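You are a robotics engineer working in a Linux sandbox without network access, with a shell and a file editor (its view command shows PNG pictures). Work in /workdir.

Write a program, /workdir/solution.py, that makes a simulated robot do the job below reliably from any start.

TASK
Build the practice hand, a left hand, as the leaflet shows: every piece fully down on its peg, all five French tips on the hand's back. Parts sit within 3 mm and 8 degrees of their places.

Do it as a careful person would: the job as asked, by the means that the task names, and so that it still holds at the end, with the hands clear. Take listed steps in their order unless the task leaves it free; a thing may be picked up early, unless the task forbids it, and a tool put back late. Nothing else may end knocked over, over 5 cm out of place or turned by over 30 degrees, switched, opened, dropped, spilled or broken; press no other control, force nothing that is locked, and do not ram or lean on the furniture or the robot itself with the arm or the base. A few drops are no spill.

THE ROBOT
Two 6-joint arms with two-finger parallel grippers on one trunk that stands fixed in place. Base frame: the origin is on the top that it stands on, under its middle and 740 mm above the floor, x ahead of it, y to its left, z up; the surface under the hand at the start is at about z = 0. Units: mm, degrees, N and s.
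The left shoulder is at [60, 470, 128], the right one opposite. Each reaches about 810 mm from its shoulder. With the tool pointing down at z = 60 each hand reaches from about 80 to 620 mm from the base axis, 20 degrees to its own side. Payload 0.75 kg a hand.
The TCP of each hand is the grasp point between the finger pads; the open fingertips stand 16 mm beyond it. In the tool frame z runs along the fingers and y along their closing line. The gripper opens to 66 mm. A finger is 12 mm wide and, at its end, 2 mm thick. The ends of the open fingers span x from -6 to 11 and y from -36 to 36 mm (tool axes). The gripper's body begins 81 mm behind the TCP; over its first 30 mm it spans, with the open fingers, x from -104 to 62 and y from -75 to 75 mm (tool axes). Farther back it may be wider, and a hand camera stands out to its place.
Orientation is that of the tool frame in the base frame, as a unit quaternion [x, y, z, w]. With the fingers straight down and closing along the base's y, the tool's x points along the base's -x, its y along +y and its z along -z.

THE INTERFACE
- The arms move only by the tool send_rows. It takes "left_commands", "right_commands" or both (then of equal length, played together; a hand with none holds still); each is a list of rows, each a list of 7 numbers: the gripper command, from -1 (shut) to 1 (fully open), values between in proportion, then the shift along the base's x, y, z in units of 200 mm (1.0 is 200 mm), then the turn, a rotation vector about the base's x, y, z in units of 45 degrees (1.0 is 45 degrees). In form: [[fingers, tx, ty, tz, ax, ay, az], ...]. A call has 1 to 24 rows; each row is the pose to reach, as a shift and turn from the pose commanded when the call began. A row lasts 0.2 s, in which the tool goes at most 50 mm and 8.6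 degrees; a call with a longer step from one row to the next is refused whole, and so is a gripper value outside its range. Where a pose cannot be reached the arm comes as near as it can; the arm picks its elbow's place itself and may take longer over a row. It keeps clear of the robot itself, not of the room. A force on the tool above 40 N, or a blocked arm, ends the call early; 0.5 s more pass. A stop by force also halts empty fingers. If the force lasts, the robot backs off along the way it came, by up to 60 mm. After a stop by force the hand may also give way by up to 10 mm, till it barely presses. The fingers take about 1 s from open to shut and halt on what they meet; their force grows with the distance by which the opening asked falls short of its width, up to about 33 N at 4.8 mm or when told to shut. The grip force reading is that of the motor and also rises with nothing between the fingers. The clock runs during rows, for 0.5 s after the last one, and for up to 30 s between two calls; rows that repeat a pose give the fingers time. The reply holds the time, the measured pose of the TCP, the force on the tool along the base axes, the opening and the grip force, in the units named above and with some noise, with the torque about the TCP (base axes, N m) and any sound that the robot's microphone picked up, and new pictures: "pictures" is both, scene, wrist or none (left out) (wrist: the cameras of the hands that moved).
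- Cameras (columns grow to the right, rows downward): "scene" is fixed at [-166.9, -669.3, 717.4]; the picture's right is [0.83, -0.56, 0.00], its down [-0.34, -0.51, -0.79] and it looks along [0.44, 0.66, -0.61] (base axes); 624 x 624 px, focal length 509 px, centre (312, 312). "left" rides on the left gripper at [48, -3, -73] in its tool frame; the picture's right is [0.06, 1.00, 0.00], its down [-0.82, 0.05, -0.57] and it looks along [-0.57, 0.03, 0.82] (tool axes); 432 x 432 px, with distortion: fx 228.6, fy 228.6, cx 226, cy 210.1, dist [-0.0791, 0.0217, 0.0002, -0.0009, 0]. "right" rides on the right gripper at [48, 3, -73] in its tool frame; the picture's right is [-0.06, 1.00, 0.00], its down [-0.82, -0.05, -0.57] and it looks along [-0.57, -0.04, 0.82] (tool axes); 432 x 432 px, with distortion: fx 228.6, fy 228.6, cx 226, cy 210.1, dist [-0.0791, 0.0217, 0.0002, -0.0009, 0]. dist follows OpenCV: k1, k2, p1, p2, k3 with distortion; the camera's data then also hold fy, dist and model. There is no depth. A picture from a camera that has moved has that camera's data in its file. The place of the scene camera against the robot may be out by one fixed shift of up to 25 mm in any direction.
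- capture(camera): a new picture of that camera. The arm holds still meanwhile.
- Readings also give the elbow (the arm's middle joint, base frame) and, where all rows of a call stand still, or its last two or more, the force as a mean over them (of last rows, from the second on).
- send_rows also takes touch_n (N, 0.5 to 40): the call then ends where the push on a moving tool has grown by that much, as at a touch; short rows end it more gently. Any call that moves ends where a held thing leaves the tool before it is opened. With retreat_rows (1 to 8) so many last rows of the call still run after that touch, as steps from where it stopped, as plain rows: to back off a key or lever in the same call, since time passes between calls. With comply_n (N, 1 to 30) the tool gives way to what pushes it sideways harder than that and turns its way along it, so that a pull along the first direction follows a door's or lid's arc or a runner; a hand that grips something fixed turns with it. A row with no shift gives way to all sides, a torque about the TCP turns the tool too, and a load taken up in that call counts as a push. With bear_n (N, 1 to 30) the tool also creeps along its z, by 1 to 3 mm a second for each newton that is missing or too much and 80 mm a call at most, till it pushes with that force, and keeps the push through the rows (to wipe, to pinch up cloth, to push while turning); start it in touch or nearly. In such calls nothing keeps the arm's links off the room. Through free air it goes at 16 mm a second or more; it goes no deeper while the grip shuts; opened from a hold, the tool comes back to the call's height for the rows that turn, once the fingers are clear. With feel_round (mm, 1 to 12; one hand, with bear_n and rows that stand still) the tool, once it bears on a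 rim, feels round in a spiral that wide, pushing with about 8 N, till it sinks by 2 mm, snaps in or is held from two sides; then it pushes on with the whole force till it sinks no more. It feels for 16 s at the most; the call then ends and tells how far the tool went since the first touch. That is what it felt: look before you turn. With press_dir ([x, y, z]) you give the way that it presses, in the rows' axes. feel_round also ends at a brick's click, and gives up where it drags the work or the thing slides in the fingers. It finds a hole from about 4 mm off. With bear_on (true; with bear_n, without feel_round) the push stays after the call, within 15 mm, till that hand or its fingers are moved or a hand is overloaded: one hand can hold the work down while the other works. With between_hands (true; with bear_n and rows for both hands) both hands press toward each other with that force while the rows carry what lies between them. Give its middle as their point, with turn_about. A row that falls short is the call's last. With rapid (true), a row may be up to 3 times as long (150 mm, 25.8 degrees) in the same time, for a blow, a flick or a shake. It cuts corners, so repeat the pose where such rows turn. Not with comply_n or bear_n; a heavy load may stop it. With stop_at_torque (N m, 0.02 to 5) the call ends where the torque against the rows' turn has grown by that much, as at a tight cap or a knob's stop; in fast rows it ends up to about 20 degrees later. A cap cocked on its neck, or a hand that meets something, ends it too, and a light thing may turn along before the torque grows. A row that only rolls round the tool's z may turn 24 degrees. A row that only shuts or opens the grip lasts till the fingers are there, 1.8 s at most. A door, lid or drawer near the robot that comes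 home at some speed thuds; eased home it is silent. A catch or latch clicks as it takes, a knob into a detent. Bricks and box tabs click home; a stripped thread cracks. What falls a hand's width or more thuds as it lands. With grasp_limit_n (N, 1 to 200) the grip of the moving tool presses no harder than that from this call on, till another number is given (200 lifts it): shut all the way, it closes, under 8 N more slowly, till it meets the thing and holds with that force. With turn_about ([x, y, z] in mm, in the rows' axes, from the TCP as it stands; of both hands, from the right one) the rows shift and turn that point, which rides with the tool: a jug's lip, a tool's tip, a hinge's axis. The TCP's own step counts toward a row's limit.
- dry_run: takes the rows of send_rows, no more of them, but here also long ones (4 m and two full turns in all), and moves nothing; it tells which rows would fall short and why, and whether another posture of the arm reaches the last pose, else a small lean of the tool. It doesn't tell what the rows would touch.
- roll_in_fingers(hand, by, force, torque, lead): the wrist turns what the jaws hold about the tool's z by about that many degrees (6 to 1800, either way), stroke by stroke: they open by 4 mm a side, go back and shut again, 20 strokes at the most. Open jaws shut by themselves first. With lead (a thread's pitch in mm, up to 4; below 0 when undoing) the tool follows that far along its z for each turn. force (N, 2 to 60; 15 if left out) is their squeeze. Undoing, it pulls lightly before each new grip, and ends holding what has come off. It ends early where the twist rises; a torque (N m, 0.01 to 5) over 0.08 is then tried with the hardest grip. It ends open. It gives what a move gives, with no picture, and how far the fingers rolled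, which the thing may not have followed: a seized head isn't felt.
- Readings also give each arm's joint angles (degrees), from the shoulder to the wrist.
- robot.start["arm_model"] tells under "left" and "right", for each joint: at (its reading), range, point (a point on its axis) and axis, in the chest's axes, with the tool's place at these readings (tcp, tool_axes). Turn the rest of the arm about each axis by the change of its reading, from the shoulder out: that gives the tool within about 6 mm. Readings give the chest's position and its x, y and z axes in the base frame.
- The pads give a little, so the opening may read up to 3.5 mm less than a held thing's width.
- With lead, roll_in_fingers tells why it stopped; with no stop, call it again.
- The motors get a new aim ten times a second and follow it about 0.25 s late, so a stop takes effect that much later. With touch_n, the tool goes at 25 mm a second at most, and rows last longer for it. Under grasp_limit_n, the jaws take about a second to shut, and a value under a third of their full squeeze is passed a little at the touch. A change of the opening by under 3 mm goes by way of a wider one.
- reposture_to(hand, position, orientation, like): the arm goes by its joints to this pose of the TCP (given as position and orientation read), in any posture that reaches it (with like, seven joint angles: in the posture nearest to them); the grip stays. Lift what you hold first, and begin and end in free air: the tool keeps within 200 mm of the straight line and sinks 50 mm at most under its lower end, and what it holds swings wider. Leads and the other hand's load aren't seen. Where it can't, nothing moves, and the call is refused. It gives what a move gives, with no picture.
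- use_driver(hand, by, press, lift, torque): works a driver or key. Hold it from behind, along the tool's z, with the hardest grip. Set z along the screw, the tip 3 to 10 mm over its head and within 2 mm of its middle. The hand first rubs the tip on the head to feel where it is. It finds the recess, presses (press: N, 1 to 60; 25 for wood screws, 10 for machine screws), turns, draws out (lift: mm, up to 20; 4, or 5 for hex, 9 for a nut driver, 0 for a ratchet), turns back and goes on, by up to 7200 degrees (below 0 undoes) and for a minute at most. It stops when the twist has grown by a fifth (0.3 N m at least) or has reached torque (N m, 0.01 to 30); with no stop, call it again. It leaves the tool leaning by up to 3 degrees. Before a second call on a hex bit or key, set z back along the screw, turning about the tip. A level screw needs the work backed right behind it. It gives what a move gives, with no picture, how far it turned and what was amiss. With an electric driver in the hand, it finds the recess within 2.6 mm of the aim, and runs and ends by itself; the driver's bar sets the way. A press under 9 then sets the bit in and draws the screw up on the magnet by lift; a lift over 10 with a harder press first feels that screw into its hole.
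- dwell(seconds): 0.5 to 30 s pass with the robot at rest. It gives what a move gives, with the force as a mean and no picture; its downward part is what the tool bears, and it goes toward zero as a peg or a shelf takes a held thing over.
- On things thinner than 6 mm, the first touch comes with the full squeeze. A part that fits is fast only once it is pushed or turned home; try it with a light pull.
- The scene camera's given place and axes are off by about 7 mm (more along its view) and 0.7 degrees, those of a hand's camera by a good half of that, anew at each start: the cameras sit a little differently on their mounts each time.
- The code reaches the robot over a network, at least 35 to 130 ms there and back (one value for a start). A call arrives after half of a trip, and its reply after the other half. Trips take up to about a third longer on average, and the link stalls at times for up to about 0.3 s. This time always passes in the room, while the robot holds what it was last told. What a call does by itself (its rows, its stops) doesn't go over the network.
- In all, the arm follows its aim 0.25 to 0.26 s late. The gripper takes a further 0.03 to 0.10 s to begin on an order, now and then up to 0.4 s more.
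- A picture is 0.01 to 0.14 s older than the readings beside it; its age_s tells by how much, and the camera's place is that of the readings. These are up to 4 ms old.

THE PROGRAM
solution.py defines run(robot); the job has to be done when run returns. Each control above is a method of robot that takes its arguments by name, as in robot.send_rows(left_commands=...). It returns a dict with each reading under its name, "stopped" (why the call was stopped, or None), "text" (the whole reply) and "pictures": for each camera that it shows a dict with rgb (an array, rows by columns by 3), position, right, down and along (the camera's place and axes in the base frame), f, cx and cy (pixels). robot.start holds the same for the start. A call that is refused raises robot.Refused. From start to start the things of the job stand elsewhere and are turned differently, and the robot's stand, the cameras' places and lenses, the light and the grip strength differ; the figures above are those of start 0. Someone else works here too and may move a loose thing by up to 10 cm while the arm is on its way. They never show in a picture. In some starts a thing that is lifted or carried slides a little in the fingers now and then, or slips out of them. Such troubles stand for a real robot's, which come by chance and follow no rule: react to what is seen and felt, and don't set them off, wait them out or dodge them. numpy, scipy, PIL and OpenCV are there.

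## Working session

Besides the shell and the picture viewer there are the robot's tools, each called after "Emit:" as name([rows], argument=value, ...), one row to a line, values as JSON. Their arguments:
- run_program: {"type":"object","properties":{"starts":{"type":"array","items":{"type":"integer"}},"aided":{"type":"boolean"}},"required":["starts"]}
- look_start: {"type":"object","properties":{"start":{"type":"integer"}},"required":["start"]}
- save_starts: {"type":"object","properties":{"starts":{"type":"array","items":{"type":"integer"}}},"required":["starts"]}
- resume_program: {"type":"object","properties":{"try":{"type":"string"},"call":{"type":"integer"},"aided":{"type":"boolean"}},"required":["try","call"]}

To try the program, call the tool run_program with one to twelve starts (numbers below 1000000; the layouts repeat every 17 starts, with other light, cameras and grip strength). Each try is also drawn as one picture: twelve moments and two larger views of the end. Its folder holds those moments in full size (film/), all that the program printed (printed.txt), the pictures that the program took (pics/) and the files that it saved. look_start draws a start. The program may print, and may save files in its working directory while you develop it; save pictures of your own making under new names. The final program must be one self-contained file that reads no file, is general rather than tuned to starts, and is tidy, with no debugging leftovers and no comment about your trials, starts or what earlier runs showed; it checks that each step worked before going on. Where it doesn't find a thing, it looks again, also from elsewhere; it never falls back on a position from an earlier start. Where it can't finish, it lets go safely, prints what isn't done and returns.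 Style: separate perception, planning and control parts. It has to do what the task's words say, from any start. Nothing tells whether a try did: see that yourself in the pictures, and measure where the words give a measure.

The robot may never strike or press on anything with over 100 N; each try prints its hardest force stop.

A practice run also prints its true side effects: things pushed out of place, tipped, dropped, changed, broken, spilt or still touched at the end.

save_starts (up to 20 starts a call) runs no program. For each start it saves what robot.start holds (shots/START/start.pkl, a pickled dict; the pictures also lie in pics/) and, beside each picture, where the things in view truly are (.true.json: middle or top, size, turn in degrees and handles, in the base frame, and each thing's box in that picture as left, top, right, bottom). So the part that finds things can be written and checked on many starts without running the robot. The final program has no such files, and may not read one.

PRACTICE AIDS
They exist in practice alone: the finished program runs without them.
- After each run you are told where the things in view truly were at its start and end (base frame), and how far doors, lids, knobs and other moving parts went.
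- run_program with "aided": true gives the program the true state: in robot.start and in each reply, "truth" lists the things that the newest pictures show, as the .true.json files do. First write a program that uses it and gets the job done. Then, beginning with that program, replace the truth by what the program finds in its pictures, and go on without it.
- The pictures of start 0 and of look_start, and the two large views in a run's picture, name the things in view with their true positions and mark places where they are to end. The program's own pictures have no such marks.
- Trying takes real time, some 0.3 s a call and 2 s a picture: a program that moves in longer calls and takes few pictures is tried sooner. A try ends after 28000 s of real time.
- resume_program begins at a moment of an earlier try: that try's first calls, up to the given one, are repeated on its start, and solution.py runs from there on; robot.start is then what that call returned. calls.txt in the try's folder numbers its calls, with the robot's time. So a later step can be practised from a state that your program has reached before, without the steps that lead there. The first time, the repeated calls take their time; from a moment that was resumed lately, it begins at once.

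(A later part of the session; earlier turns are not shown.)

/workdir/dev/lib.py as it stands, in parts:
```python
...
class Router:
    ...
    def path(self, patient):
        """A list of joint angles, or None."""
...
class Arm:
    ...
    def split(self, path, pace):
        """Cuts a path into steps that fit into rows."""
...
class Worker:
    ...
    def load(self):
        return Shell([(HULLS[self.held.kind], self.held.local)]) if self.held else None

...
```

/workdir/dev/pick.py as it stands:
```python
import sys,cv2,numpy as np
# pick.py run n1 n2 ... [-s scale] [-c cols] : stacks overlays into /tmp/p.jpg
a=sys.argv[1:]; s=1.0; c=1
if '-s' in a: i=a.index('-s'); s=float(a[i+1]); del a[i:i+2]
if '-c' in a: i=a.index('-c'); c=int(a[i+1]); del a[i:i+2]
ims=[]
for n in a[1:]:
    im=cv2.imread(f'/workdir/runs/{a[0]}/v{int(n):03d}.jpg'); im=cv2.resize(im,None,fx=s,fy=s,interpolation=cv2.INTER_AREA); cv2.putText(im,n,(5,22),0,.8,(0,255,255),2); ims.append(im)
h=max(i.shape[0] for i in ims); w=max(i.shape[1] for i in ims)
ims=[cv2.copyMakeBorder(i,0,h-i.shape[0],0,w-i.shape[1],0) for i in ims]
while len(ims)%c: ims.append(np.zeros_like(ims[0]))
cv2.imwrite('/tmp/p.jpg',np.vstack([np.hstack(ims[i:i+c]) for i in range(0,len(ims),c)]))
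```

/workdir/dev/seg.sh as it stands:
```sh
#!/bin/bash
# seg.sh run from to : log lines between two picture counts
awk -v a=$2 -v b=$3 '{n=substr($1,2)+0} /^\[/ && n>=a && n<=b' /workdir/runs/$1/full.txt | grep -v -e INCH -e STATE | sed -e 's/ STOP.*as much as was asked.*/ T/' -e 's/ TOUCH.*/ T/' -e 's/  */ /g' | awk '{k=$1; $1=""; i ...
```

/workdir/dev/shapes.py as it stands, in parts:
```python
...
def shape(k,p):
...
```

```bash
cd /workdir && python dev/pick.py 024_start34 25 26 27 32 33 34 -s 0.75 -c 3; dev/seg.sh 024_start34 22 27 300; grep -h -A12 "MOVE palm.*False" runs/023_start0/full.txt | grep -e MOVE -e hold | head; grep -h "hold" runs/02[34]_start*/full.txt | awk '{v=$7<0?-$7:$7; print int(v)}' | sort -n | uniq -c
```

```text
[22] seen 0.75 | seen -0.8 0.1 -0.9 0.1 1.9 0.4 0.86 | left -0.8 0.1 -0.9 0.1 1.9 0.4 0.75 0.4 |
[23] seen 0.72 | seen -1.0 0.1 -0.8 -0.3 2.6 0.4 0.91 | palm 270 0 21657 0.78 | palm 90 304 19818 0.14 | palm 90 492 19174 0.16 | palm 270 180 18935 0.14 |
[24] MOVE palm palm [ 437. -289. 14.] False right 2.5 False |
[25] seen 0.76 | 0.30 0.52 25.6 | -0.99 -1.09 13.1 | 0.23 0.24 4.8 | -0.16 0.40 1.8 |
[26] seen 0.70 | 0.10 0.27 13.9 | -0.26 -0.03 5.6 | 0.56 0.19 3.1 | 0.03 -0.32 2.0 | -0.23 -0.70 1.0 | grasp -0.2 -0.7 1.0 -0.5 0.7 -0.3 | width 10.6 of 11.3 |
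[27] seen 0.64 | held 0.65 |

[23] MOVE palm palm [ 437. -290.   14.] False right 3.3 False
    230 0
     82 1
     22 2
      9 3
      3 4
      2 14
```

View /tmp/p.jpg

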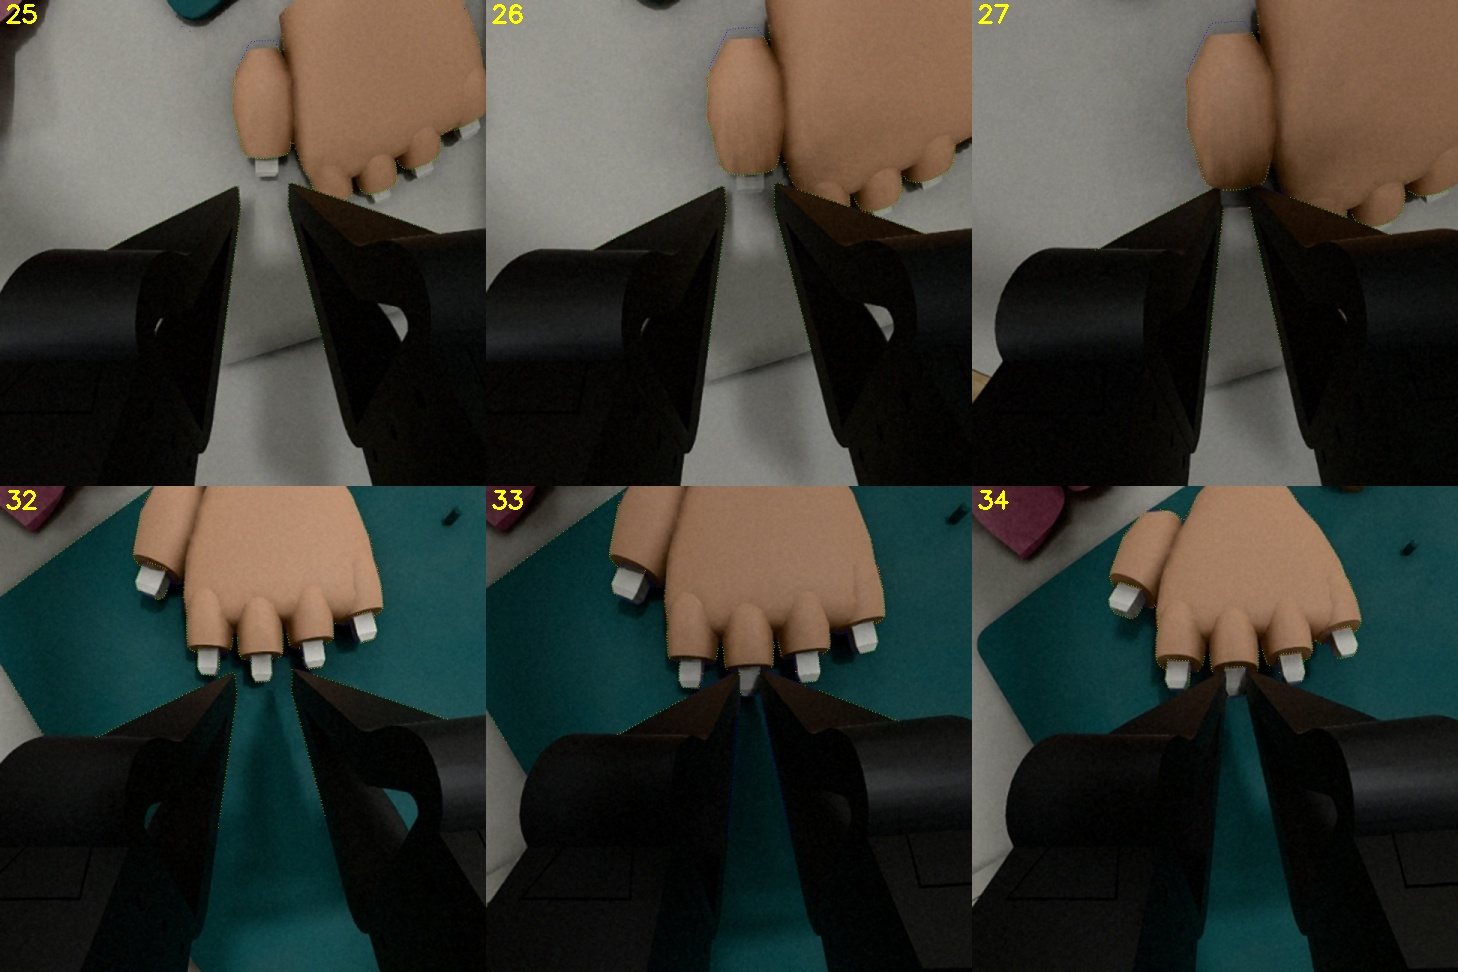

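```bash
cd /workdir && dev/seg.sh 024_start7 108 135 260 | cut -c1-260 | head -32; dev/seg.sh 024_start2 88 112 240 | head -28
```

```text
[108] MOVE ring finger's short joint short joint [266. 394. 13.] True left 0.9 seat |
[109] seen 0.55 | 1.33 0.43 26.2 | 0.67 1.16 10.9 | -0.33 0.09 4.2 | -0.95 0.15 0.3 |
[110] seen 0.49 | -1.21 0.03 12.0 | 0.22 0.16 4.6 | 0.47 -0.47 2.7 | 0.25 -0.20 1.2 | grasp 0.3 -0.2 1.2 -0.2 0.7 -0.7 | width 15.4 of 16.5 |
[111] seen 0.41 | held 0.51 |
[112] hold 0.2 0.2 0.2 0.6 -3.1 3.3 | held 0.45 0.38 0.08 0.25 0.38 -0.01 0.20 0.02 0.04 -0.02 0.12 0.01 0.10 0.09 0.07 |
[113] askew 2.2 0.2 -0.3 33.8 -1.2 0.8 2.0 | askew 0.5 1.1 1.2 38.9 -0.8 1.5 -0.1 | 1.09 1.22 15.9 | 0.99 -0.83 10.8 | -0.59 1.29 1.0 |
[114] seen 0.47 0.95 | seen 0.3 2.1 25.7 -0.6 1.9 1.9 0.81 | 0.37 2.08 10.7 | -0.17 -0.39 8.3 | -0.21 -0.63 4.8 | -0.34 -0.66 4.6 | 0.75 0.33 0.9 |
[115] seen 0.40 0.89 | seen 0.9 0.4 15.7 -0.0 1.9 2.8 0.66 | 0.89 0.41 2.2 | 0.79 0.51 2.1 | -0.55 -0.26 1.4 | gate -0.6 -0.3 14.9 -0.2 2.1 0.9 True | T | felt -1.7 0.2 10.5 -0.5 2.9 0.9 True |
[116] seen 0.38 0.90 | seen -1.3 0.4 10.5 -0.2 2.5 3.3 0.60 | -0.79 0.79 0.0 | askew 2.5 -0.8 0.8 21.0 -0.2 2.6 1.2 | askew 0.4 1.2 -2.0 27.4 -0.3 0.7 0.2 | 1.18 -2.00 12.4 | -0.27 -2.30 6.5 | -0.85 -0.91 2.4 | -0.57 -0.12 1.7 |
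[117] seen 0.40 0.84 | seen -0.5 -0.3 16.3 -0.2 -0.3 2.1 0.73 | -0.54 -0.28 2.8 | -0.11 0.22 -1.2 | gate -0.1 0.2 12.3 0.1 -0.5 0.1 True | T | felt -0.1 1.0 10.6 0.3 -0.5 0.0 True |
[118] seen 0.32 0.87 | seen 1.6 1.7 11.2 0.3 -1.1 2.1 0.81 | 2.20 2.16 5.0 | -1.20 -0.05 2.1 | -1.40 -0.35 2.0 | 0.19 0.12 1.1 |
[119] seen 0.38 0.86 | seen 1.0 -0.0 15.9 0.2 -0.9 2.6 0.69 | 1.03 -0.04 2.4 | 0.65 -0.14 2.3 | 0.46 -0.35 0.3 | gate 0.5 -0.3 13.8 0.2 -0.7 0.8 True | T | felt 1.3 0.7 11.4 0.4 -0.9 0.7 True |
[120] seen 0.38 0.88 | seen 1.6 1.2 12.6 0.7 -1.7 2.9 0.87 | 1.47 1.05 4.0 | -1.19 -0.24 0.4 | 1.08 1.15 -1.3 | -0.59 0.29 -1.3 |
[121] seen 0.40 0.84 | seen -0.6 0.2 13.8 0.8 -1.5 2.9 0.66 | -0.62 0.22 0.3 | gate -0.6 0.2 13.8 0.7 -1.6 0.9 True | T | felt 0.3 0.1 10.8 0.8 -1.6 0.9 True | T | felt 1.0 -0.9 12.5 0.7 -1.7 1.0 True | T | felt 0.3 -0.3 12.0 1.1 -2.1 1.1 True |
[122] seen 0.41 0.84 | seen 0.5 0.7 12.5 1.1 -2.5 3.2 0.85 | 0.66 1.19 -1.9 | askew 3.6 0.7 1.2 19.1 1.0 -2.5 1.2 | askew 2.1 -2.2 -1.0 23.4 0.1 -0.4 0.5 | 0.47 0.17 7.6 | -0.74 -0.51 6.5 | 0.02 -0.24 2.7 | 1.11 -0.24 -2.3 | 1.10 -0.24 -2.2 | 1.23 0.61 -2.2 | 
[123] seen 0.38 0.86 | seen -0.4 0.8 13.3 -0.4 0.2 1.9 0.69 | -0.35 0.80 -0.2 | -0.95 -0.28 0.4 | 1.00 0.39 0.2 | -1.42 -0.32 0.6 | 0.48 0.29 0.6 | gate 0.5 0.3 14.1 -0.4 0.1 -0.1 True | T | felt -1.4 -0.2 10.7 -0.5 0.5 -0.1 True |
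[124] seen 0.40 0.84 | seen -1.7 -0.4 10.7 -0.2 0.5 1.6 0.69 | -2.34 0.47 4.1 | -0.84 0.18 1.1 |
[125] seen 0.38 0.88 | seen 0.3 0.4 15.6 -0.1 0.2 2.2 0.66 | -0.57 0.44 2.1 | -0.47 0.24 2.1 | -0.52 -1.34 2.0 | -0.20 -1.11 0.7 | -0.32 -0.71 0.6 | -0.37 -0.02 -0.7 | gate -0.4 -0.0 12.8 -0.0 0.1 0.4 True | T | felt -0.6 0.4 10.7 -0.2 0.5 0.4 True | T | felt 
[126] seen 0.36 0.84 | seen 2.0 1.9 11.1 0.2 0.5 2.1 0.88 | 3.12 1.83 2.8 | -0.03 -0.34 3.8 | -0.59 -0.84 -0.2 | -0.59 -0.74 -0.4 |
[127] seen 0.42 0.86 | seen -1.7 -1.0 14.3 -0.6 1.8 2.7 0.80 | -0.81 -0.95 0.8 | 2.01 1.18 0.1 | -0.87 -0.73 0.5 | -0.27 -0.45 0.2 | gate -0.3 -0.4 13.7 -0.4 1.5 0.7 True | T | felt -0.3 -0.1 10.8 -0.4 1.6 0.7 True | T | felt 1.0 -0.3 10.8 -0.4 1.2 0.6 True |
[128] seen 0.41 0.84 | seen 0.2 -0.3 12.3 -0.1 0.8 2.6 0.67 | 0.39 -0.97 4.1 | -1.14 -1.72 0.5 | 0.56 -0.31 -1.8 |
[129] seen 0.41 0.89 | seen 0.7 0.9 13.0 0.2 0.3 2.7 0.68 | 0.71 -0.05 -0.5 | 0.51 -0.15 -0.6 | gate 0.5 -0.1 12.9 0.2 0.3 0.7 True | T | felt 0.9 0.0 10.8 0.2 0.2 0.7 True | T | felt 0.5 0.1 12.1 0.1 0.6 0.7 True |
[130] seen 0.38 0.90 | seen 1.3 1.8 12.1 0.1 0.2 2.4 0.87 | 1.84 3.21 4.5 | -1.68 0.76 1.1 | -0.04 -0.34 0.8 |
[131] seen 0.42 0.90 | seen 0.1 -1.5 15.5 -0.1 1.2 2.8 0.70 | 0.07 -0.61 2.0 | 0.45 -0.49 1.8 | gate 0.4 -0.5 15.3 -0.1 1.1 1.1 True | T | felt -0.5 0.2 10.7 -0.1 1.3 1.1 True | T | felt 0.2 1.1 12.6 0.0 0.8 1.0 True | T | felt -0.0 0.4 12.8 0.0 0.6 1.0 True |
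[132] seen 0.43 0.86 | seen -2.9 -1.7 10.3 -0.9 1.5 3.2 0.65 | -0.77 -0.36 -4.6 | -0.99 -0.37 -4.5 | 0.57 0.17 -3.9 | 0.83 0.65 -1.6 | -1.61 -1.10 -1.9 | -1.10 -0.66 -2.0 | -0.41 -0.39 -2.1 |
[133] seen 0.43 0.83 | seen -0.3 -0.4 12.7 -0.0 -0.2 3.5 0.65 | -0.32 -0.44 -0.8 | gate -0.3 -0.4 12.7 -0.0 -0.2 1.5 True | T | felt 0.6 0.3 10.2 0.1 -0.3 1.6 True | T | felt 1.5 1.8 11.7 0.4 -0.6 1.4 True |
[134] seen 0.32 0.84 | seen 2.4 2.7 11.7 0.8 -0.8 3.1 0.90 | TROUBLE the short joint does not go on [278. 6. 233.] | held 0.50 0.39 0.04 0.41 0.40 0.03 0.24 -0.02 0.12 -0.02 0.24 0.05 0.19 0.07 0.23 |
[135] askew 1.5 -1.5 -1.1 25.9 0.5 -0.4 -1.3 | askew 1.5 -1.5 -1.1 25.9 0.5 -0.4 -1.3 | -1.49 -1.08 22.9 | 0.97 -1.25 8.9 | 0.52 0.59 4.1 | -0.01 -0.13 1.0 | T | down -0.1 -1.2 1.5 -0.5 -0.6 -1.1 | short joint None 24 1199 0.82 |


[88] MOVE index finger's long joint long joint [276. 407. 21.] True left 1.6 seat |
[89] seen 0.74 | 0.63 -1.19 24.1 | 1.12 1.59 11.6 | 0.47 0.23 5.3 | -0.35 0.37 1.6 |
[90] seen 0.72 | -0.58 0.08 12.9 | -0.06 -0.04 5.2 | -0.33 0.77 2.7 | 0.24 0.13 1.5 | 0.55 -0.29 0.9 | grasp 0.5 -0.3 0.9 0.3 -0.0 -0.7 | width 16.7 of 17.5 |
[91] seen 0.60 | held 0.63 |
[92] hold 0.0 0.1 0.8 -3.9 -0.2 -5.4 | held 0.57 |
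[93] askew 0.9 -0.3 0.4 38.2 2.4 -1.2 -1.0 | askew 0.9 -0.3 0.4 38.2 2.4 -1.2 -1.0 | -0.26 0.35 15.2 | 0.26 -0.95 9.0 | 0.44 -0.34 3.4 |
[94] seen 0.44 0.86 | seen -0.4 0.2 26.0 1.9 -0.3 -1.3 0.93 | -0.41 0.17 11.0 | -0.84 -0.35 6.5 | 0.05 -1.22 2.4 | 0.40 -0.63 1.4 |
[95] seen 0.47 0.77 | seen 0.5 -0.1 16.4 1.5 -0.4 -1.2 0.91 | 0.46 -0.11 2.9 | 0.61 0.19 1.9 | gate 0.6 0.2 15.4 1.5 -0.5 -0.5 True | T | felt -0.8 0.0 13.3 1.3 -0.1 -0.4 True | T | felt 1.0 0.5 11.0 1.3 -0.5 -0.2 True |
[96] seen 0.34 0.79 | seen -0.2 -1.1 11.6 1.1 -0.9 -1.3 0.91 | -0.09 -1.40 3.5 | 0.86 -0.59 3.6 | 1.62 -0.11 0.4 | -0.04 -1.85 -0.9 | -0.62 -2.27 -0.8 | 0.70 0.65 0.0 |
[97] seen 0.38 0.79 | seen 1.1 0.8 14.8 1.7 -1.8 -1.1 0.90 | 1.06 0.82 1.3 | 1.49 1.20 1.2 | -0.95 -0.13 -1.1 | -0.42 0.41 -0.9 | gate -0.4 0.4 12.6 1.4 -1.5 -0.6 True | T | felt -0.3 0.1 10.8 1.3 -1.6 -0.5 True | T | felt -1.5 0.1 12.2 0.6
[98] seen 0.29 0.85 | seen -1.6 -0.3 12.1 0.3 -1.2 -1.4 0.89 | -1.94 0.87 3.5 | 0.49 1.22 2.8 | 0.72 0.77 1.5 | -0.41 -0.89 0.1 |
[99] seen 0.33 0.80 | seen -0.4 -1.3 14.3 0.3 -1.7 -1.2 0.90 | -0.43 -1.27 0.8 | -0.07 -1.22 0.7 | 0.87 -0.25 -0.2 | 0.10 -1.58 -2.4 | -0.70 -1.01 1.6 | 1.15 0.94 0.7 | -0.24 -0.34 -0.2 | gate -0.2 -0.3 13.3 0.3 -1.8 -0.5 True | T | felt 2.
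[100] seen 0.24 0.79 | seen 0.6 0.2 10.9 -0.2 -2.7 -0.8 0.88 | 0.19 -0.79 4.0 | 1.34 -0.05 3.5 | 1.24 -0.45 0.6 | 0.08 -1.43 -1.1 | 0.23 -1.08 -1.1 | -0.18 -0.49 -1.1 |
[101] seen 0.32 0.89 | seen 0.9 -0.4 13.8 -0.0 -2.7 -0.7 0.88 | 0.89 -0.45 0.3 | 0.89 -0.35 0.3 | -1.12 -0.12 -0.5 | 1.50 1.44 -0.5 | 0.60 -0.24 -2.8 | -0.94 -1.31 0.2 | 1.27 0.97 3.6 | -0.79 0.46 2.2 | -0.86 0.46 1.9 | -0.60 0.59 1.9 | 0.1
[102] seen 0.33 0.86 | seen 0.3 0.3 10.8 -1.0 -3.5 0.9 0.90 | -0.63 -0.86 -1.4 | askew 3.2 -0.6 -0.9 19.6 -0.7 -3.5 -1.1 | askew 1.5 6.1 -9.1 32.0 1.5 -0.4 -1.2 | 6.12 -9.12 17.0 | 2.38 -1.05 12.9 | 1.29 -0.71 6.4 | 0.40 -0.83 2.7 | 0.30 0.
[103] seen 0.37 0.76 | seen 0.9 -0.3 16.4 -0.1 1.2 2.2 0.87 | 0.88 -0.29 2.9 | 0.10 -0.97 0.6 | 0.27 -0.63 0.5 | gate 0.3 -0.6 14.0 -0.3 1.4 0.6 True | T | felt 2.3 -0.0 10.6 -0.5 1.0 0.9 True |
[104] seen 0.39 0.79 | seen 1.0 0.3 10.5 -0.4 1.0 1.9 0.85 | -0.66 -2.08 2.4 | 0.90 -0.14 3.1 | 1.27 0.25 -1.8 | -0.96 -1.66 -2.7 | 0.00 -0.35 1.1 |
[105] seen 0.38 0.77 | seen 1.9 0.0 16.5 -0.1 1.3 1.9 0.90 | 1.01 -0.03 3.0 | 1.03 0.47 1.4 | -0.10 0.49 0.8 | gate -0.1 0.5 14.3 -0.2 1.5 0.2 True | T | felt 1.7 0.3 10.4 -0.5 1.2 0.5 True |
[106] seen 0.34 0.75 | seen 1.2 0.3 10.5 -0.7 0.7 1.4 0.86 | 0.89 -1.52 1.6 | 1.94 -0.16 2.4 | 1.06 -1.21 -1.5 | 0.99 -1.21 -1.7 | -1.83 -1.88 -1.9 | 1.19 1.35 -0.5 | 0.06 0.82 -0.6 |
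[107] seen 0.35 0.85 | seen 0.2 0.7 14.1 -0.6 1.2 0.9 0.88 | 1.11 0.71 0.6 | -0.11 -0.29 0.0 | gate -0.1 -0.3 13.5 -0.8 1.6 -0.6 True | T | felt 2.1 0.3 10.3 -0.9 1.2 -0.5 True |
[108] seen 0.39 0.81 | seen 0.3 0.6 10.5 -0.8 1.0 0.6 0.87 | 0.66 -1.83 2.6 | 0.64 -1.91 2.7 | 1.09 -1.16 2.7 | -0.07 0.71 2.9 | -0.15 0.81 -0.1 |
[109] seen 0.33 0.84 | seen 0.1 1.9 14.4 -0.2 1.0 0.7 0.87 | 0.10 1.00 0.9 | -0.05 0.62 0.6 | gate -0.1 0.6 14.1 -0.3 1.1 -1.0 True | T | felt -1.6 -1.3 13.1 -0.8 1.4 -1.3 True | T | felt -1.5 0.1 12.5 -0.7 1.6 -0.6 True | T | felt 0.4 -1.2
[110] seen 0.42 0.88 | seen -1.0 1.2 12.7 -1.5 2.2 1.9 0.88 | -0.42 2.45 -3.9 | askew 4.0 -0.4 2.5 17.1 -1.4 2.0 0.6 | askew 2.2 4.6 -6.2 30.9 1.9 0.4 -2.4 | -1.50 1.86 8.2 | -1.07 1.20 5.5 | -0.03 0.08 3.3 | -0.15 -0.44 -0.1 |
[111] seen 0.38 0.79 | seen -0.1 -1.4 15.3 0.6 -0.7 1.5 0.91 | -0.14 -0.54 1.8 | gate -0.1 -0.5 15.3 0.5 -0.7 0.1 True | felt 1.4 -0.5 10.9 0.7 -1.4 0.6 False |
[112] seen 0.29 0.81 | seen -0.2 -1.6 10.8 0.7 -1.5 1.8 0.91 | -2.95 -3.25 -4.0 | -0.54 -0.85 -0.6 | -0.13 -0.51 -0.3 |
```

```bash
cd /workdir && cat > /tmp/a.py <<'E'
import pickle,glob,numpy as np
for s in range(20):
    for f in glob.glob(f'/workdir/shots/{s}/start.pkl'):
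        d=pickle.load(open(f,'rb')); print(s,np.delete(d['left_joint angles'],2).round(),np.delete(d['right_joint angles'],2).round())
E
python /tmp/a.py; dev/seg.sh 024_start11 195 199 300; dev/seg.sh 024_start2 188 194 400
```

```text
0 [ 36. -11.  82.   0. 111.  36.] [ 0. -4. 99. -0. 86. -0.]
1 [19.  6. 84. -0. 91. 18.] [ 56.  37.  36.   0. 108.  55.]
2 [ 26.  -9.  83.  -0. 108.  26.] [ 0. -4. 99. -0. 86.  0.]
3 [27. -8. 91. -0. 98. 27.] [-0. -4. 99.  0. 86.  0.]
4 [49.  2. 82.  0. 98. 49.] [ 62.  27.  45.   0. 109.  61.]
5 [ 18.  -8.  82.   0. 107.  18.] [ 64.  43.  25.   0. 113.  64.]
6 [ 49.   4.  74.   0. 104.  49.] [ 63.  40.  24.   0. 118.  63.]
7 [ 50.   4.  73.   0. 104.  49.] [ 62.  26.  45.   0. 110.  61.]
8 [ 10. -19. 107.   0.  93.  10.] [ 0. -4. 99. -0. 86.  0.]
9 [ 51.  11.  68.   0. 102.  50.] [ 54.  29.  50.   0. 102.  54.]
10 [40.  4. 86.  0. 91. 40.] [ 62.  27.  44.   0. 110.  61.]
11 [  4. -12.  97.  -0.  96.   4.] [ 0. -4. 99. -0. 86. -0.]
12 [ 37.  -5.  84.   0. 102.  37.] [ 64.  48.  16.   0. 117.  64.]
13 [ 24. -12.  91.   0. 102.  24.] [ 0. -4. 99.  0. 86.  0.]
14 [  2. -12. 100.   0.  93.   2.] [ 64.  44.  24.   0. 114.  64.]
15 [ 16. -14.  94.   0. 102.  16.] [ 0. -4. 99. -0. 86.  0.]
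16 [ 38.  -3.  84.   0. 100.  38.] [ 56.  40.  31.   0. 110.  56.]

[195] MOVE index fingertip fingertip [ 64. 162. 18.] True right 0.5 seat |
[196] seen 0.62 | 0.42 -0.49 22.9 | 0.91 0.27 5.2 | 0.40 0.47 3.1 |
[197] seen 0.60 | 1.08 0.48 14.2 | -2.09 1.60 8.1 | 0.31 0.70 4.1 | 0.98 0.47 0.8 | 1.72 0.36 -0.7 | 0.72 -0.32 -2.1 | 0.98 -0.91 0.3 | -1.84 -1.07 2.3 | -1.99 -1.07 1.0 | 1.58 -1.02 -1.9 | 2.17 0.09 -1.0 | -1.29 0.74 0.5 | 1.26 0.23 -1.0 | 0.34 0.36 -3.0 | grasp 1.8 0.0 -2.9 -0.3 -1.2 0.3 | TROUBLE
[198] MOVE index fingertip fingertip [ 64. 162. 18.] True right 0.5 seat |
[199] seen 0.65 | -1.87 2.01 26.1 | -0.19 1.34 10.2 | 0.89 0.58 2.1 |


[188] MOVE little fingertip fingertip [470. 235. 19.] True left 1.9 seat |
[189] seen 0.69 | 2.36 -0.75 22.5 | -0.03 0.96 10.9 | 2.16 -1.41 3.6 | -0.30 0.73 2.2 |
[190] seen 0.67 | -0.44 0.59 14.4 | -0.19 -0.26 6.6 | -1.18 1.07 2.7 | -0.46 0.21 0.4 | grasp -0.5 0.2 0.4 -0.7 -0.2 -0.4 | width 14.3 of 15.8 |
[191] seen 0.62 | held 0.62 |
[192] hold -0.2 -0.2 -0.3 0.4 -2.2 -2.5 | held 0.48 0.40 0.04 0.36 0.46 0.04 0.47 -0.03 0.50 -0.05 0.53 0.01 0.45 0.05 0.44 |
[193] askew 42.8 -7.1 5.3 39.5 12.6 41.0 -2.1 | askew 0.4 0.4 0.2 39.5 1.2 -3.8 -5.3 | 0.37 0.21 16.5 | -0.06 1.36 9.9 | -0.32 0.97 1.7 |
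[194] seen 0.41 0.11 | seen -0.2 -0.3 24.6 0.7 -3.6 -3.2 0.74 | held 0.42 0.34 -0.00 0.42 0.33 0.46 0.34 0.54 0.35 0.50 0.38 0.44 0.31 0.00 0.32 |
```

```bash
cd /workdir && cat > dev/crop.py <<'E'
import sys,cv2,numpy as np
# crop.py run x0 y0 w h scale cols n1 n2 ... : the same window of both halves of overlays -> /tmp/p.jpg
run=sys.argv[1]; boxes=eval(sys.argv[2]); s=float(sys.argv[3]); c=int(sys.argv[4]); ims=[]
for n in sys.argv[5:]:
    im=cv2.imread(f'/workdir/runs/{run}/v{int(n):03d}.jpg')
    for x,y,w,h in boxes:
        if x>=im.shape[1]: continue
        p=cv2.resize(im[y:y+h,x:x+w],None,fx=s,fy=s,interpolation=cv2.INTER_CUBIC); cv2.putText(p,n,(5,22),0,.8,(0,255,255),2); ims.append(p)
h=max(i.shape[0] for i in ims); w=max(i.shape[1] for i in ims)
ims=[cv2.copyMakeBorder(i,0,h-i.shape[0],0,w-i.shape[1],0) for i in ims]
while len(ims)%c: ims.append(np.zeros_like(ims[0]))
cv2.imwrite('/tmp/p.jpg',np.vstack([np.hstack(ims[i:i+c]) for i in range(0,len(ims),c)]))
E
python dev/pick.py 024_start7 121 122 -s 1.0 -c 1
```

```text
(no output)
```

View /tmp/p.jpg

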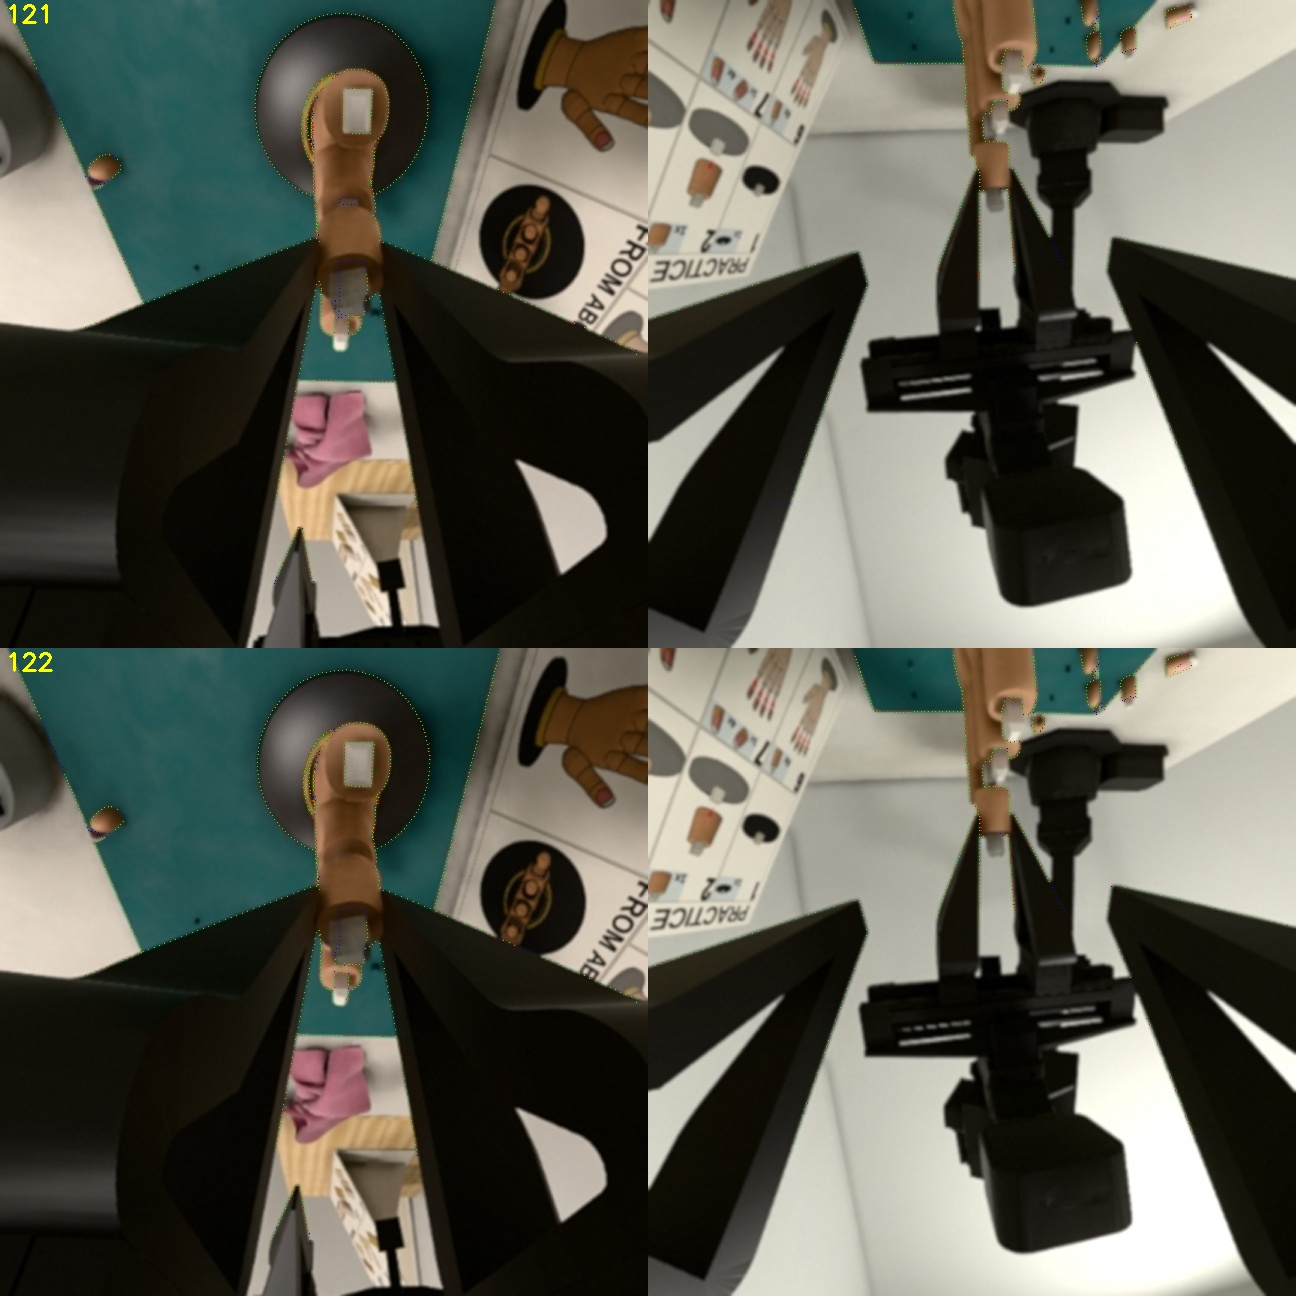

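```bash
cd /workdir && ls runs/024_start7/pics | sed -n '100,108p'; cat runs/024_start7/pics/$(ls runs/024_start7/pics | grep json | sed -n 120p); sed -n 400,410p runs/024_start7/calls.txt | cut -c1-200; cat dev/t34.py
```

```text
102_left.png
1034_right.json
1034_right.png
1037_right.json
1037_right.png
1044_left.json
1044_left.png
1047_left.json
1047_left.png
{"position": [-82.6, 250.6, 151.3], "right": [0.2382, 0.9713, -0.004], "down": [0.428, -0.1013, 0.898], "along": [0.8718, -0.2156, -0.4399], "f": 228.6, "cx": 226.0, "cy": 210.1, "fy": 228.6, "dist": [-0.0791, 0.0217, 0.0002, -0.0009, 0], "model": "radial", "age_s": 0.046}400 689.3 s send_rows
401 690.7 s send_rows
402 691.6 s send_rows
403 692.4 s send_rows
404 693.1 s send_rows
405 693.9 s send_rows
406 695.0 s send_rows
407 695.8 s send_rows
408 696.6 s send_rows
409 698.0 s send_rows
410 698.7 s send_rows
import glob,sys,numpy as np
np.set_printoptions(linewidth=200,suppress=True,precision=2)
rows=[]
for d in sorted(glob.glob('/workdir/runs/'+sys.argv[1])):
    L=[l.split() for l in open(d+'/full.txt') if l.startswith('[')]
    for i,w in enumerate(L):
        if len(w)<2: continue
        if w[1]=='MOVE': name=' '.join(w[2:5]); k=0
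        if w[1]=='gate':
            nxt=[x for x in L[i+1:i+6] if x[1] in('INCH','felt')]
            if len(nxt)<2 or nxt[0][1]!='INCH' or 'cuff' in name: continue
            rest=[x[1] for x in L[i+1:] if len(x)>1 and x[1] in('gate','left','MOVE')]
            v=np.array(nxt[0][4:],float).reshape(5,6); g=np.array(w[2:5],float); f=np.array(nxt[1][2:5],float); k+=1
            if k<3: rows.append([rest[:1]==['left'],*v[0][[1,2,3,4]],v[2][1]!=0,*g[:2],*(f-g)[:2],f[2]])
R=np.array(rows,float); print(len(R),R[:,0].mean())
for nm,c,edges in(('j5',R[:,4],(0,40,50,60,75,90,130)),('j4',abs(R[:,3]),(0,10,20,35,50,180)),('j3',R[:,2],(0,70,90,110,130,180)),('trio2',R[:,5],(0,.5,2)),('gate',np.hypot(R[:,6],R[:,7]),(0,.3,.5,.7,1,9))):
    print(nm,*['%g:%d/%d(%.1f)'%(a,R[m,0].sum(),m.sum(),np.hypot(R[m,8],R[m,9]).mean()) for a,b in zip(edges,edges[1:]) for m in[(c>=a)&(c<b)] if m.any()])
```

```bash
cd /workdir && cat > dev/t35.py <<'E'
import glob,sys,json,os,numpy as np
np.set_printoptions(linewidth=200,suppress=True,precision=2)
rows=[]
for d in sorted(sum([glob.glob('/workdir/runs/'+a) for a in sys.argv[1:]],[])):
    P=sorted((int(os.path.basename(f).split('_')[0]),os.path.basename(f)[:-5].split('_')[1],json.load(open(f))) for f in glob.glob(d+'/pics/*t.json'))
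    pairs=[(a,b) for a,b in zip(P,P[1:]) if b[0]==a[0]+1 and a[1]!=b[1] and a[0]>0]
    groups=[]
    for a,b in pairs:
        if groups and np.linalg.norm(np.subtract(groups[-1][-1][1][2]['position'],b[2]['position']))<4 and a[0]-groups[-1][-1][0][0]<45: groups[-1].append((a,b))
        else: groups.append([(a,b)])
    for g in groups:
        if len(g)<5: continue
        a,b=g[1]; ca,cb=a[2],b[2]
        # tool tip from the camera
        R=np.c_[ca['right'],ca['down'],ca['along']]; tip=np.array(ca['position'])+R@np.array([0,-14,100.])
        u=tip-ca['position']; v=tip-(0,0,12)-np.array(cb['position'])
        az=np.degrees(np.arcsin(abs(u[0]*v[1]-u[1]*v[0])/np.hypot(*u[:2])/np.hypot(*v[:2])))
        rows.append([(len(g)-3)//2,az,np.degrees(np.arccos(-u[2]/np.linalg.norm(u))),np.degrees(np.arccos(-v[2]/np.linalg.norm(v))),tip[2]])
R=np.array(rows); print(len(R),R[:,0].mean())
for nm,c,edges in(('az',R[:,1],(0,10,20,30,45,60,75,91)),('own',R[:,2],(0,15,25,35,45,55,90)),('help',R[:,3],(0,50,60,70,80,90,120)),('z',R[:,4],(0,60,130,190,230,300))):
    print(nm,*['%g:%d(%.2f,%d)'%(a,m.sum(),R[m,0].mean(),(R[m,0]>3).sum()) for a,b in zip(edges,edges[1:]) for m in[(c>=a)&(c<b)] if m.any()])
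print(R[R[:,0]>3].round())
E
python dev/t35.py '024*' '023*'
```

```text
247 1.4817813765182186
az 0:55(1.84,4) 10:41(1.56,3) 20:48(1.23,1) 30:33(1.27,1) 45:37(1.14,0) 60:21(1.24,1) 75:12(2.67,2)
own 0:14(2.50,1) 15:8(1.25,0) 25:48(1.33,2) 35:77(1.31,2) 45:75(1.52,5) 55:25(1.68,2)
help 50:9(2.00,1) 60:37(1.30,1) 70:187(1.53,10) 80:14(1.00,0)
z 0:9(1.56,1) 60:11(1.00,0) 130:93(1.46,4) 190:91(1.73,6) 230:43(1.12,1)
[[  8.   1.  46.  75. 221.]
 [  8.   0.  48.  77. 225.]
 [  9.  39.  49.  77. 225.]
 [  9.   9.  60.  56. 212.]
 [  8.  81.  62.  60. 160.]
 [  9.  79.  30.  72. 156.]
 [  4.  11.  47.  74. 232.]
 [ 19.   5.   1.  73. 222.]
 [  5.  67.  33.  74.  34.]
 [  8.  26.  39.  76. 181.]
 [  9.  20.  51.  72. 181.]
 [  9.  10.  37.  75. 215.]]
```

```bash
cd /workdir && python dev/pick.py 024_start2 191 192 193 194 195 196 -s 0.6 -c 3; dev/seg.sh 024_start2 194 202 330; sed -n '/^def refit_held/,/^def /p' src/f_finding.py
```

```text
[194] seen 0.41 0.11 | seen -0.2 -0.3 24.6 0.7 -3.6 -3.2 0.74 | held 0.42 0.34 -0.00 0.42 0.33 0.46 0.34 0.54 0.35 0.50 0.38 0.44 0.31 0.00 0.32 |
[196] seen 0.55 0.82 | seen 6.2 -3.7 28.8 -12.2 -44.6 -5.5 0.74 | 6.22 -3.77 7.8 | 2.65 -1.86 6.6 | 1.81 -0.79 4.1 | 0.92 0.11 1.0 | askew 43.9 0.9 0.1 22.0 -12.3 -44.2 -4.0 | no way [ 25. 16. 96. 77. 77. -117.] [ 40. 16. 69. 24. 82. -72.] [5, -6] | TROUBLE the left arm finds no way [390. 112. 234.] | STOP stopped in row 1 (left
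[197] fingertip None 192 930 0.72 |
[198] MOVE little fingertip fingertip [428. 140. 18.] True left 1.6 seat |
[199] seen 0.86 | 0.01 -1.19 21.2 | 1.29 -1.09 9.7 | 0.13 -0.04 2.9 |
[200] seen 0.82 | 0.24 0.14 14.6 | -0.10 -1.21 8.5 | -0.60 -1.20 3.9 | 0.14 0.26 1.4 | grasp 0.1 0.3 1.4 0.3 -0.7 0.1 | width 15.2 of 16.7 |
[201] seen 0.77 | held 0.80 |
[202] hold -0.7 0.1 1.2 -0.1 -0.2 -1.2 | held 0.83 |

def refit_held(world, view, piece):
    """Fits a held piece anew, as it may have slid or swung between the jaws. Tells how well its outline was found."""
    belief, pad, anchor, tries = world.belief, shift(*PAD), piece.anchor, []
    piece.loosen(np.array([1.5, 0.2, 1.5, 1.5 * DEG, 4 * DEG, 1.5 * DEG]), inverse(piece.local) @ pad)
    before, down = (belief.mean.copy(), belief.cov.copy()), unit(-piece.parent.pose[2, :3] * (1, 0, 1))
    for slide, swing in ((0, 0), (4, 0), (8, 0), *((0, way * angle) for angle in (10, 20, 32, 45, 60, 75) for way in (-1, 1))):
        belief.mean[:], belief.cov[:] = before
        piece.anchor = shift(*slide * down) @ pad @ turn(1, swing * DEG) @ inverse(pad) @ anchor
        world.check([view], MEDIUM)
        tries.append((agreement([view], piece) - 0.06 * bool(tries), piece.anchor, belief.mean.copy(), belief.cov.copy()))
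        if tries[0][0] > 0.5:
            break
    score, piece.anchor, belief.mean[:], belief.cov[:] = max(tries, key=lambda entry: entry[0])
    log("      held", *[f"{entry[0]:.2f}" for entry in tries], level=2)  #dbg
    if len(tries) > 1: world.fit([view], [piece], FINE[-1:])  #dbg
    return score


def drop_missing(world, sights):
```

View /tmp/p.jpg

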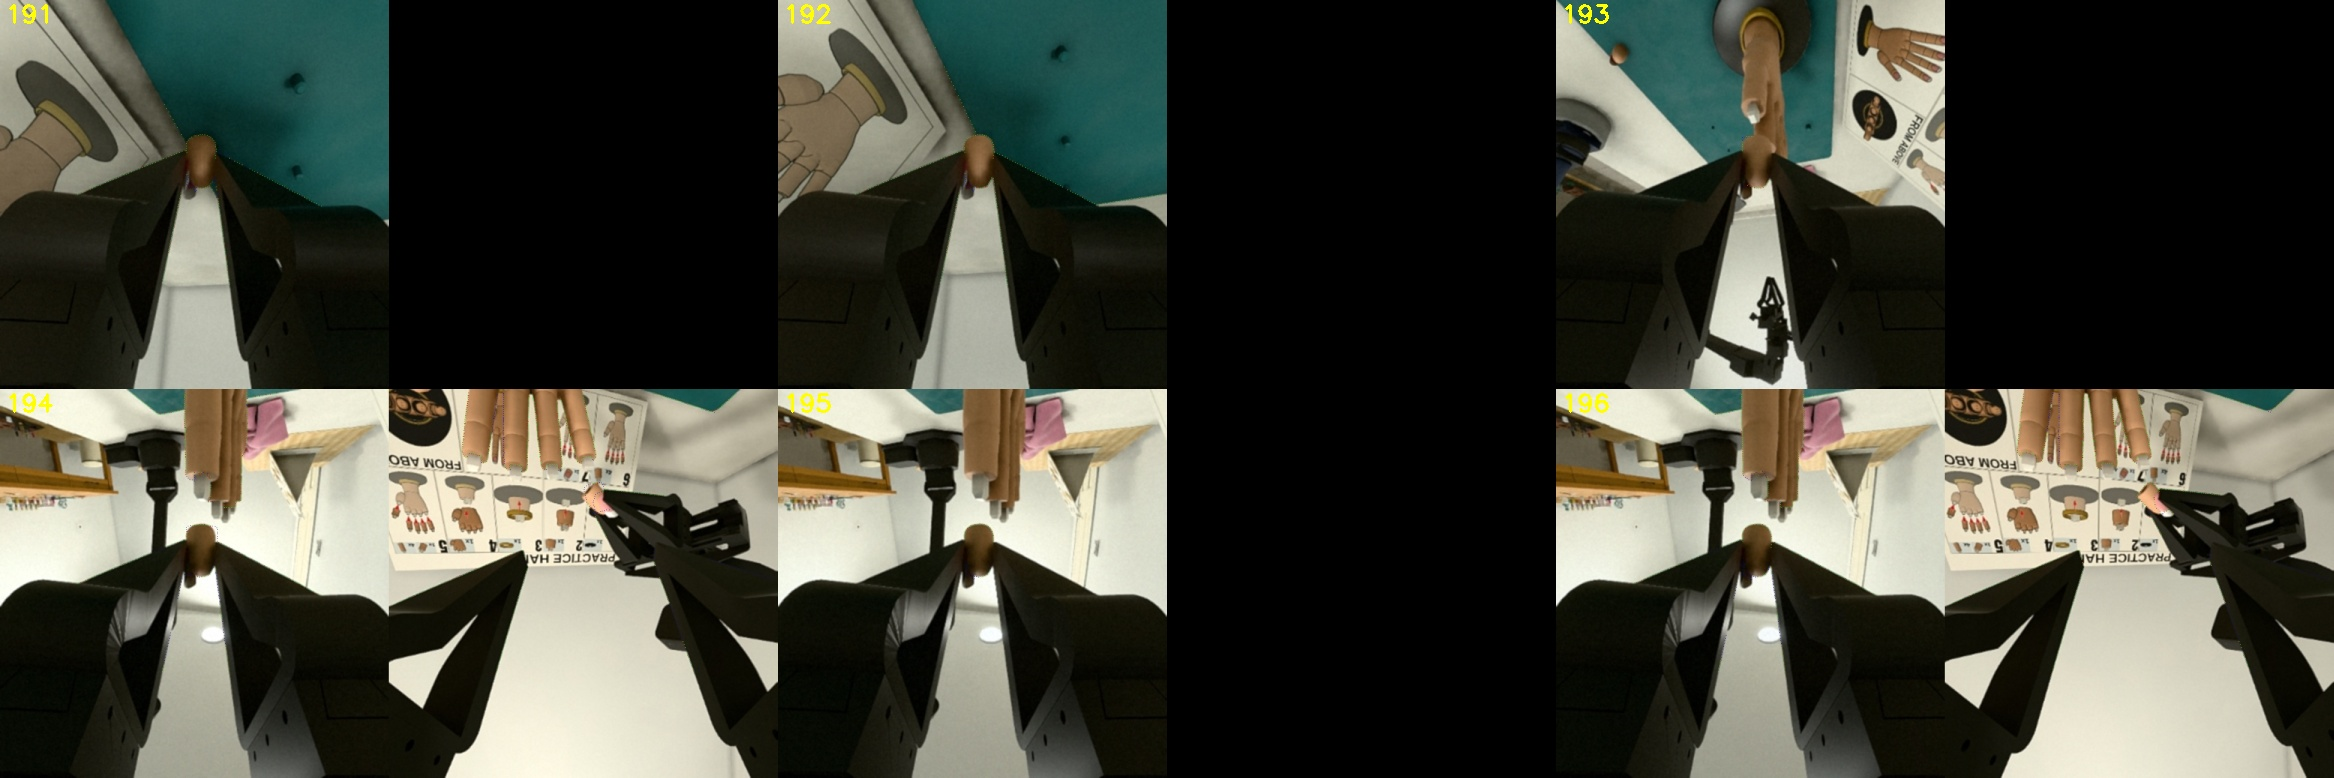

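```bash
cd /workdir && dev/seg.sh 024_start2 196 196 1500 | tail -2; grep -h " held " runs/02[34]_start*/full.txt | awk 'NF>4 && $2=="held"{b=-9;k=0;for(i=4;i<=NF;i++) if($i>b){b=$i;k=i-3}; if(b>$3) print $3,b,k}' | sort -n | tr '\n' ';'; echo; grep -h " held " runs/02[34]_start*/full.txt | awk '$2=="held"{print int($3*10)/10}' | sort -n | uniq -c | tr '\n' ';'; sed -n '/^def agreement/,/^def /p' src/*.py | head -20
```

```text
[196] seen 0.55 0.82 | seen 6.2 -3.7 28.8 -12.2 -44.6 -5.5 0.74 | 6.22 -3.77 7.8 | 2.65 -1.86 6.6 | 1.81 -0.79 4.1 | 0.92 0.11 1.0 | askew 43.9 0.9 0.1 22.0 -12.3 -44.2 -4.0 | no way [ 25. 16. 96. 77. 77. -117.] [ 40. 16. 69. 24. 82. -72.] [5, -6] | TROUBLE the left arm finds no way [390. 112. 234.] | STOP stopped in row 1 (left hand): the held thing left the tool; the commanded pose is now the measured one | fingertip None 300 485 0.76 |

0.23 0.56 6;0.27 0.62 3;0.29 0.57 3;0.34 0.49 7;0.35 0.54 4;0.40 0.42 6;0.42 0.54 7;0.45 0.47 4;0.45 0.48 8;0.48 0.53 10;
      3 0.2;     17 0.3;     49 0.4;     97 0.5;    160 0.6;    172 0.7;    172 0.8;     34 0.9;def agreement(views, thing):
    """How well a thing's outline lay on edges at the last fit; 0 if it was not in view."""
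    seen = [view.edges[thing] for view in views if thing in view.edges]
    return np.average([edges.agreement() for edges in seen], weights=[len(edges.points) for edges in seen]) if seen else 0.0


def add_guess(world, guess):
```

```bash
cd /workdir && grep -e MOVE -e SOUND runs/024_start2/full.txt | tail -8 | cut -c1-150; grep -n -A3 -B3 "STOP.*left the tool" runs/024_start2/full.txt | cut -c1-200; grep -h "left the tool" runs/02[34]_start*/full.txt | grep -c STOP;  grep -c "left the tool" runs/02[34]_start*/full.txt | grep -v ':0'; grep -h SOUND runs/02[34]*/full.txt | cut -c1-100 | head
```

```text
[151] MOVE middle finger's short joint short joint [412. 352.  20.] True left 1.4 seat
[162] MOVE index finger's short joint short joint [258.  43.  19.] True right 1.1 seat
[173] MOVE thumb tip thumb tip [ 208. -169.   21.] True right 1.3 seat
[188] MOVE little fingertip fingertip [470. 235.  19.] True left 1.9 seat
[198] MOVE little fingertip fingertip [428. 140.  18.] True left 1.6 seat
[209] MOVE ring fingertip fingertip [182. 358.  19.] True left 1.9 seat
[220] MOVE middle fingertip fingertip [191.  78.  19.] True left 2.1 seat
[231] MOVE index fingertip fingertip [192. -89.  19.] True right 1.8 seat
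1262-[196]     askew 43.9 0.9 0.1 22.0 -12.3 -44.2 -4.0
1263-[196]     no way [  25.   16.   96.   77.   77. -117.] [ 40.  16.  69.  24.  82. -72.] [5, -6]
1264-[196]     TROUBLE the left arm finds no way [390. 112. 234.]
1265:[196]     STOP stopped in row 1 (left hand): the held thing left the tool; the commanded pose is now the measured one
1266-[196] STATE 20 1569 955
1267-[196]     fingertip None 300 485 0.76
1268-[197] STATE 21 1600 965
5
runs/023_start0/full.txt:2
runs/023_start15/full.txt:2
runs/024_start2/full.txt:1
runs/024_start34/full.txt:4
[206]     SOUND heard: thud
[206]     SOUND heard: thud
[231]     SOUND heard: thud
[265]     SOUND heard: thud
[303]     SOUND heard: thud
[312]     SOUND heard: thud
```

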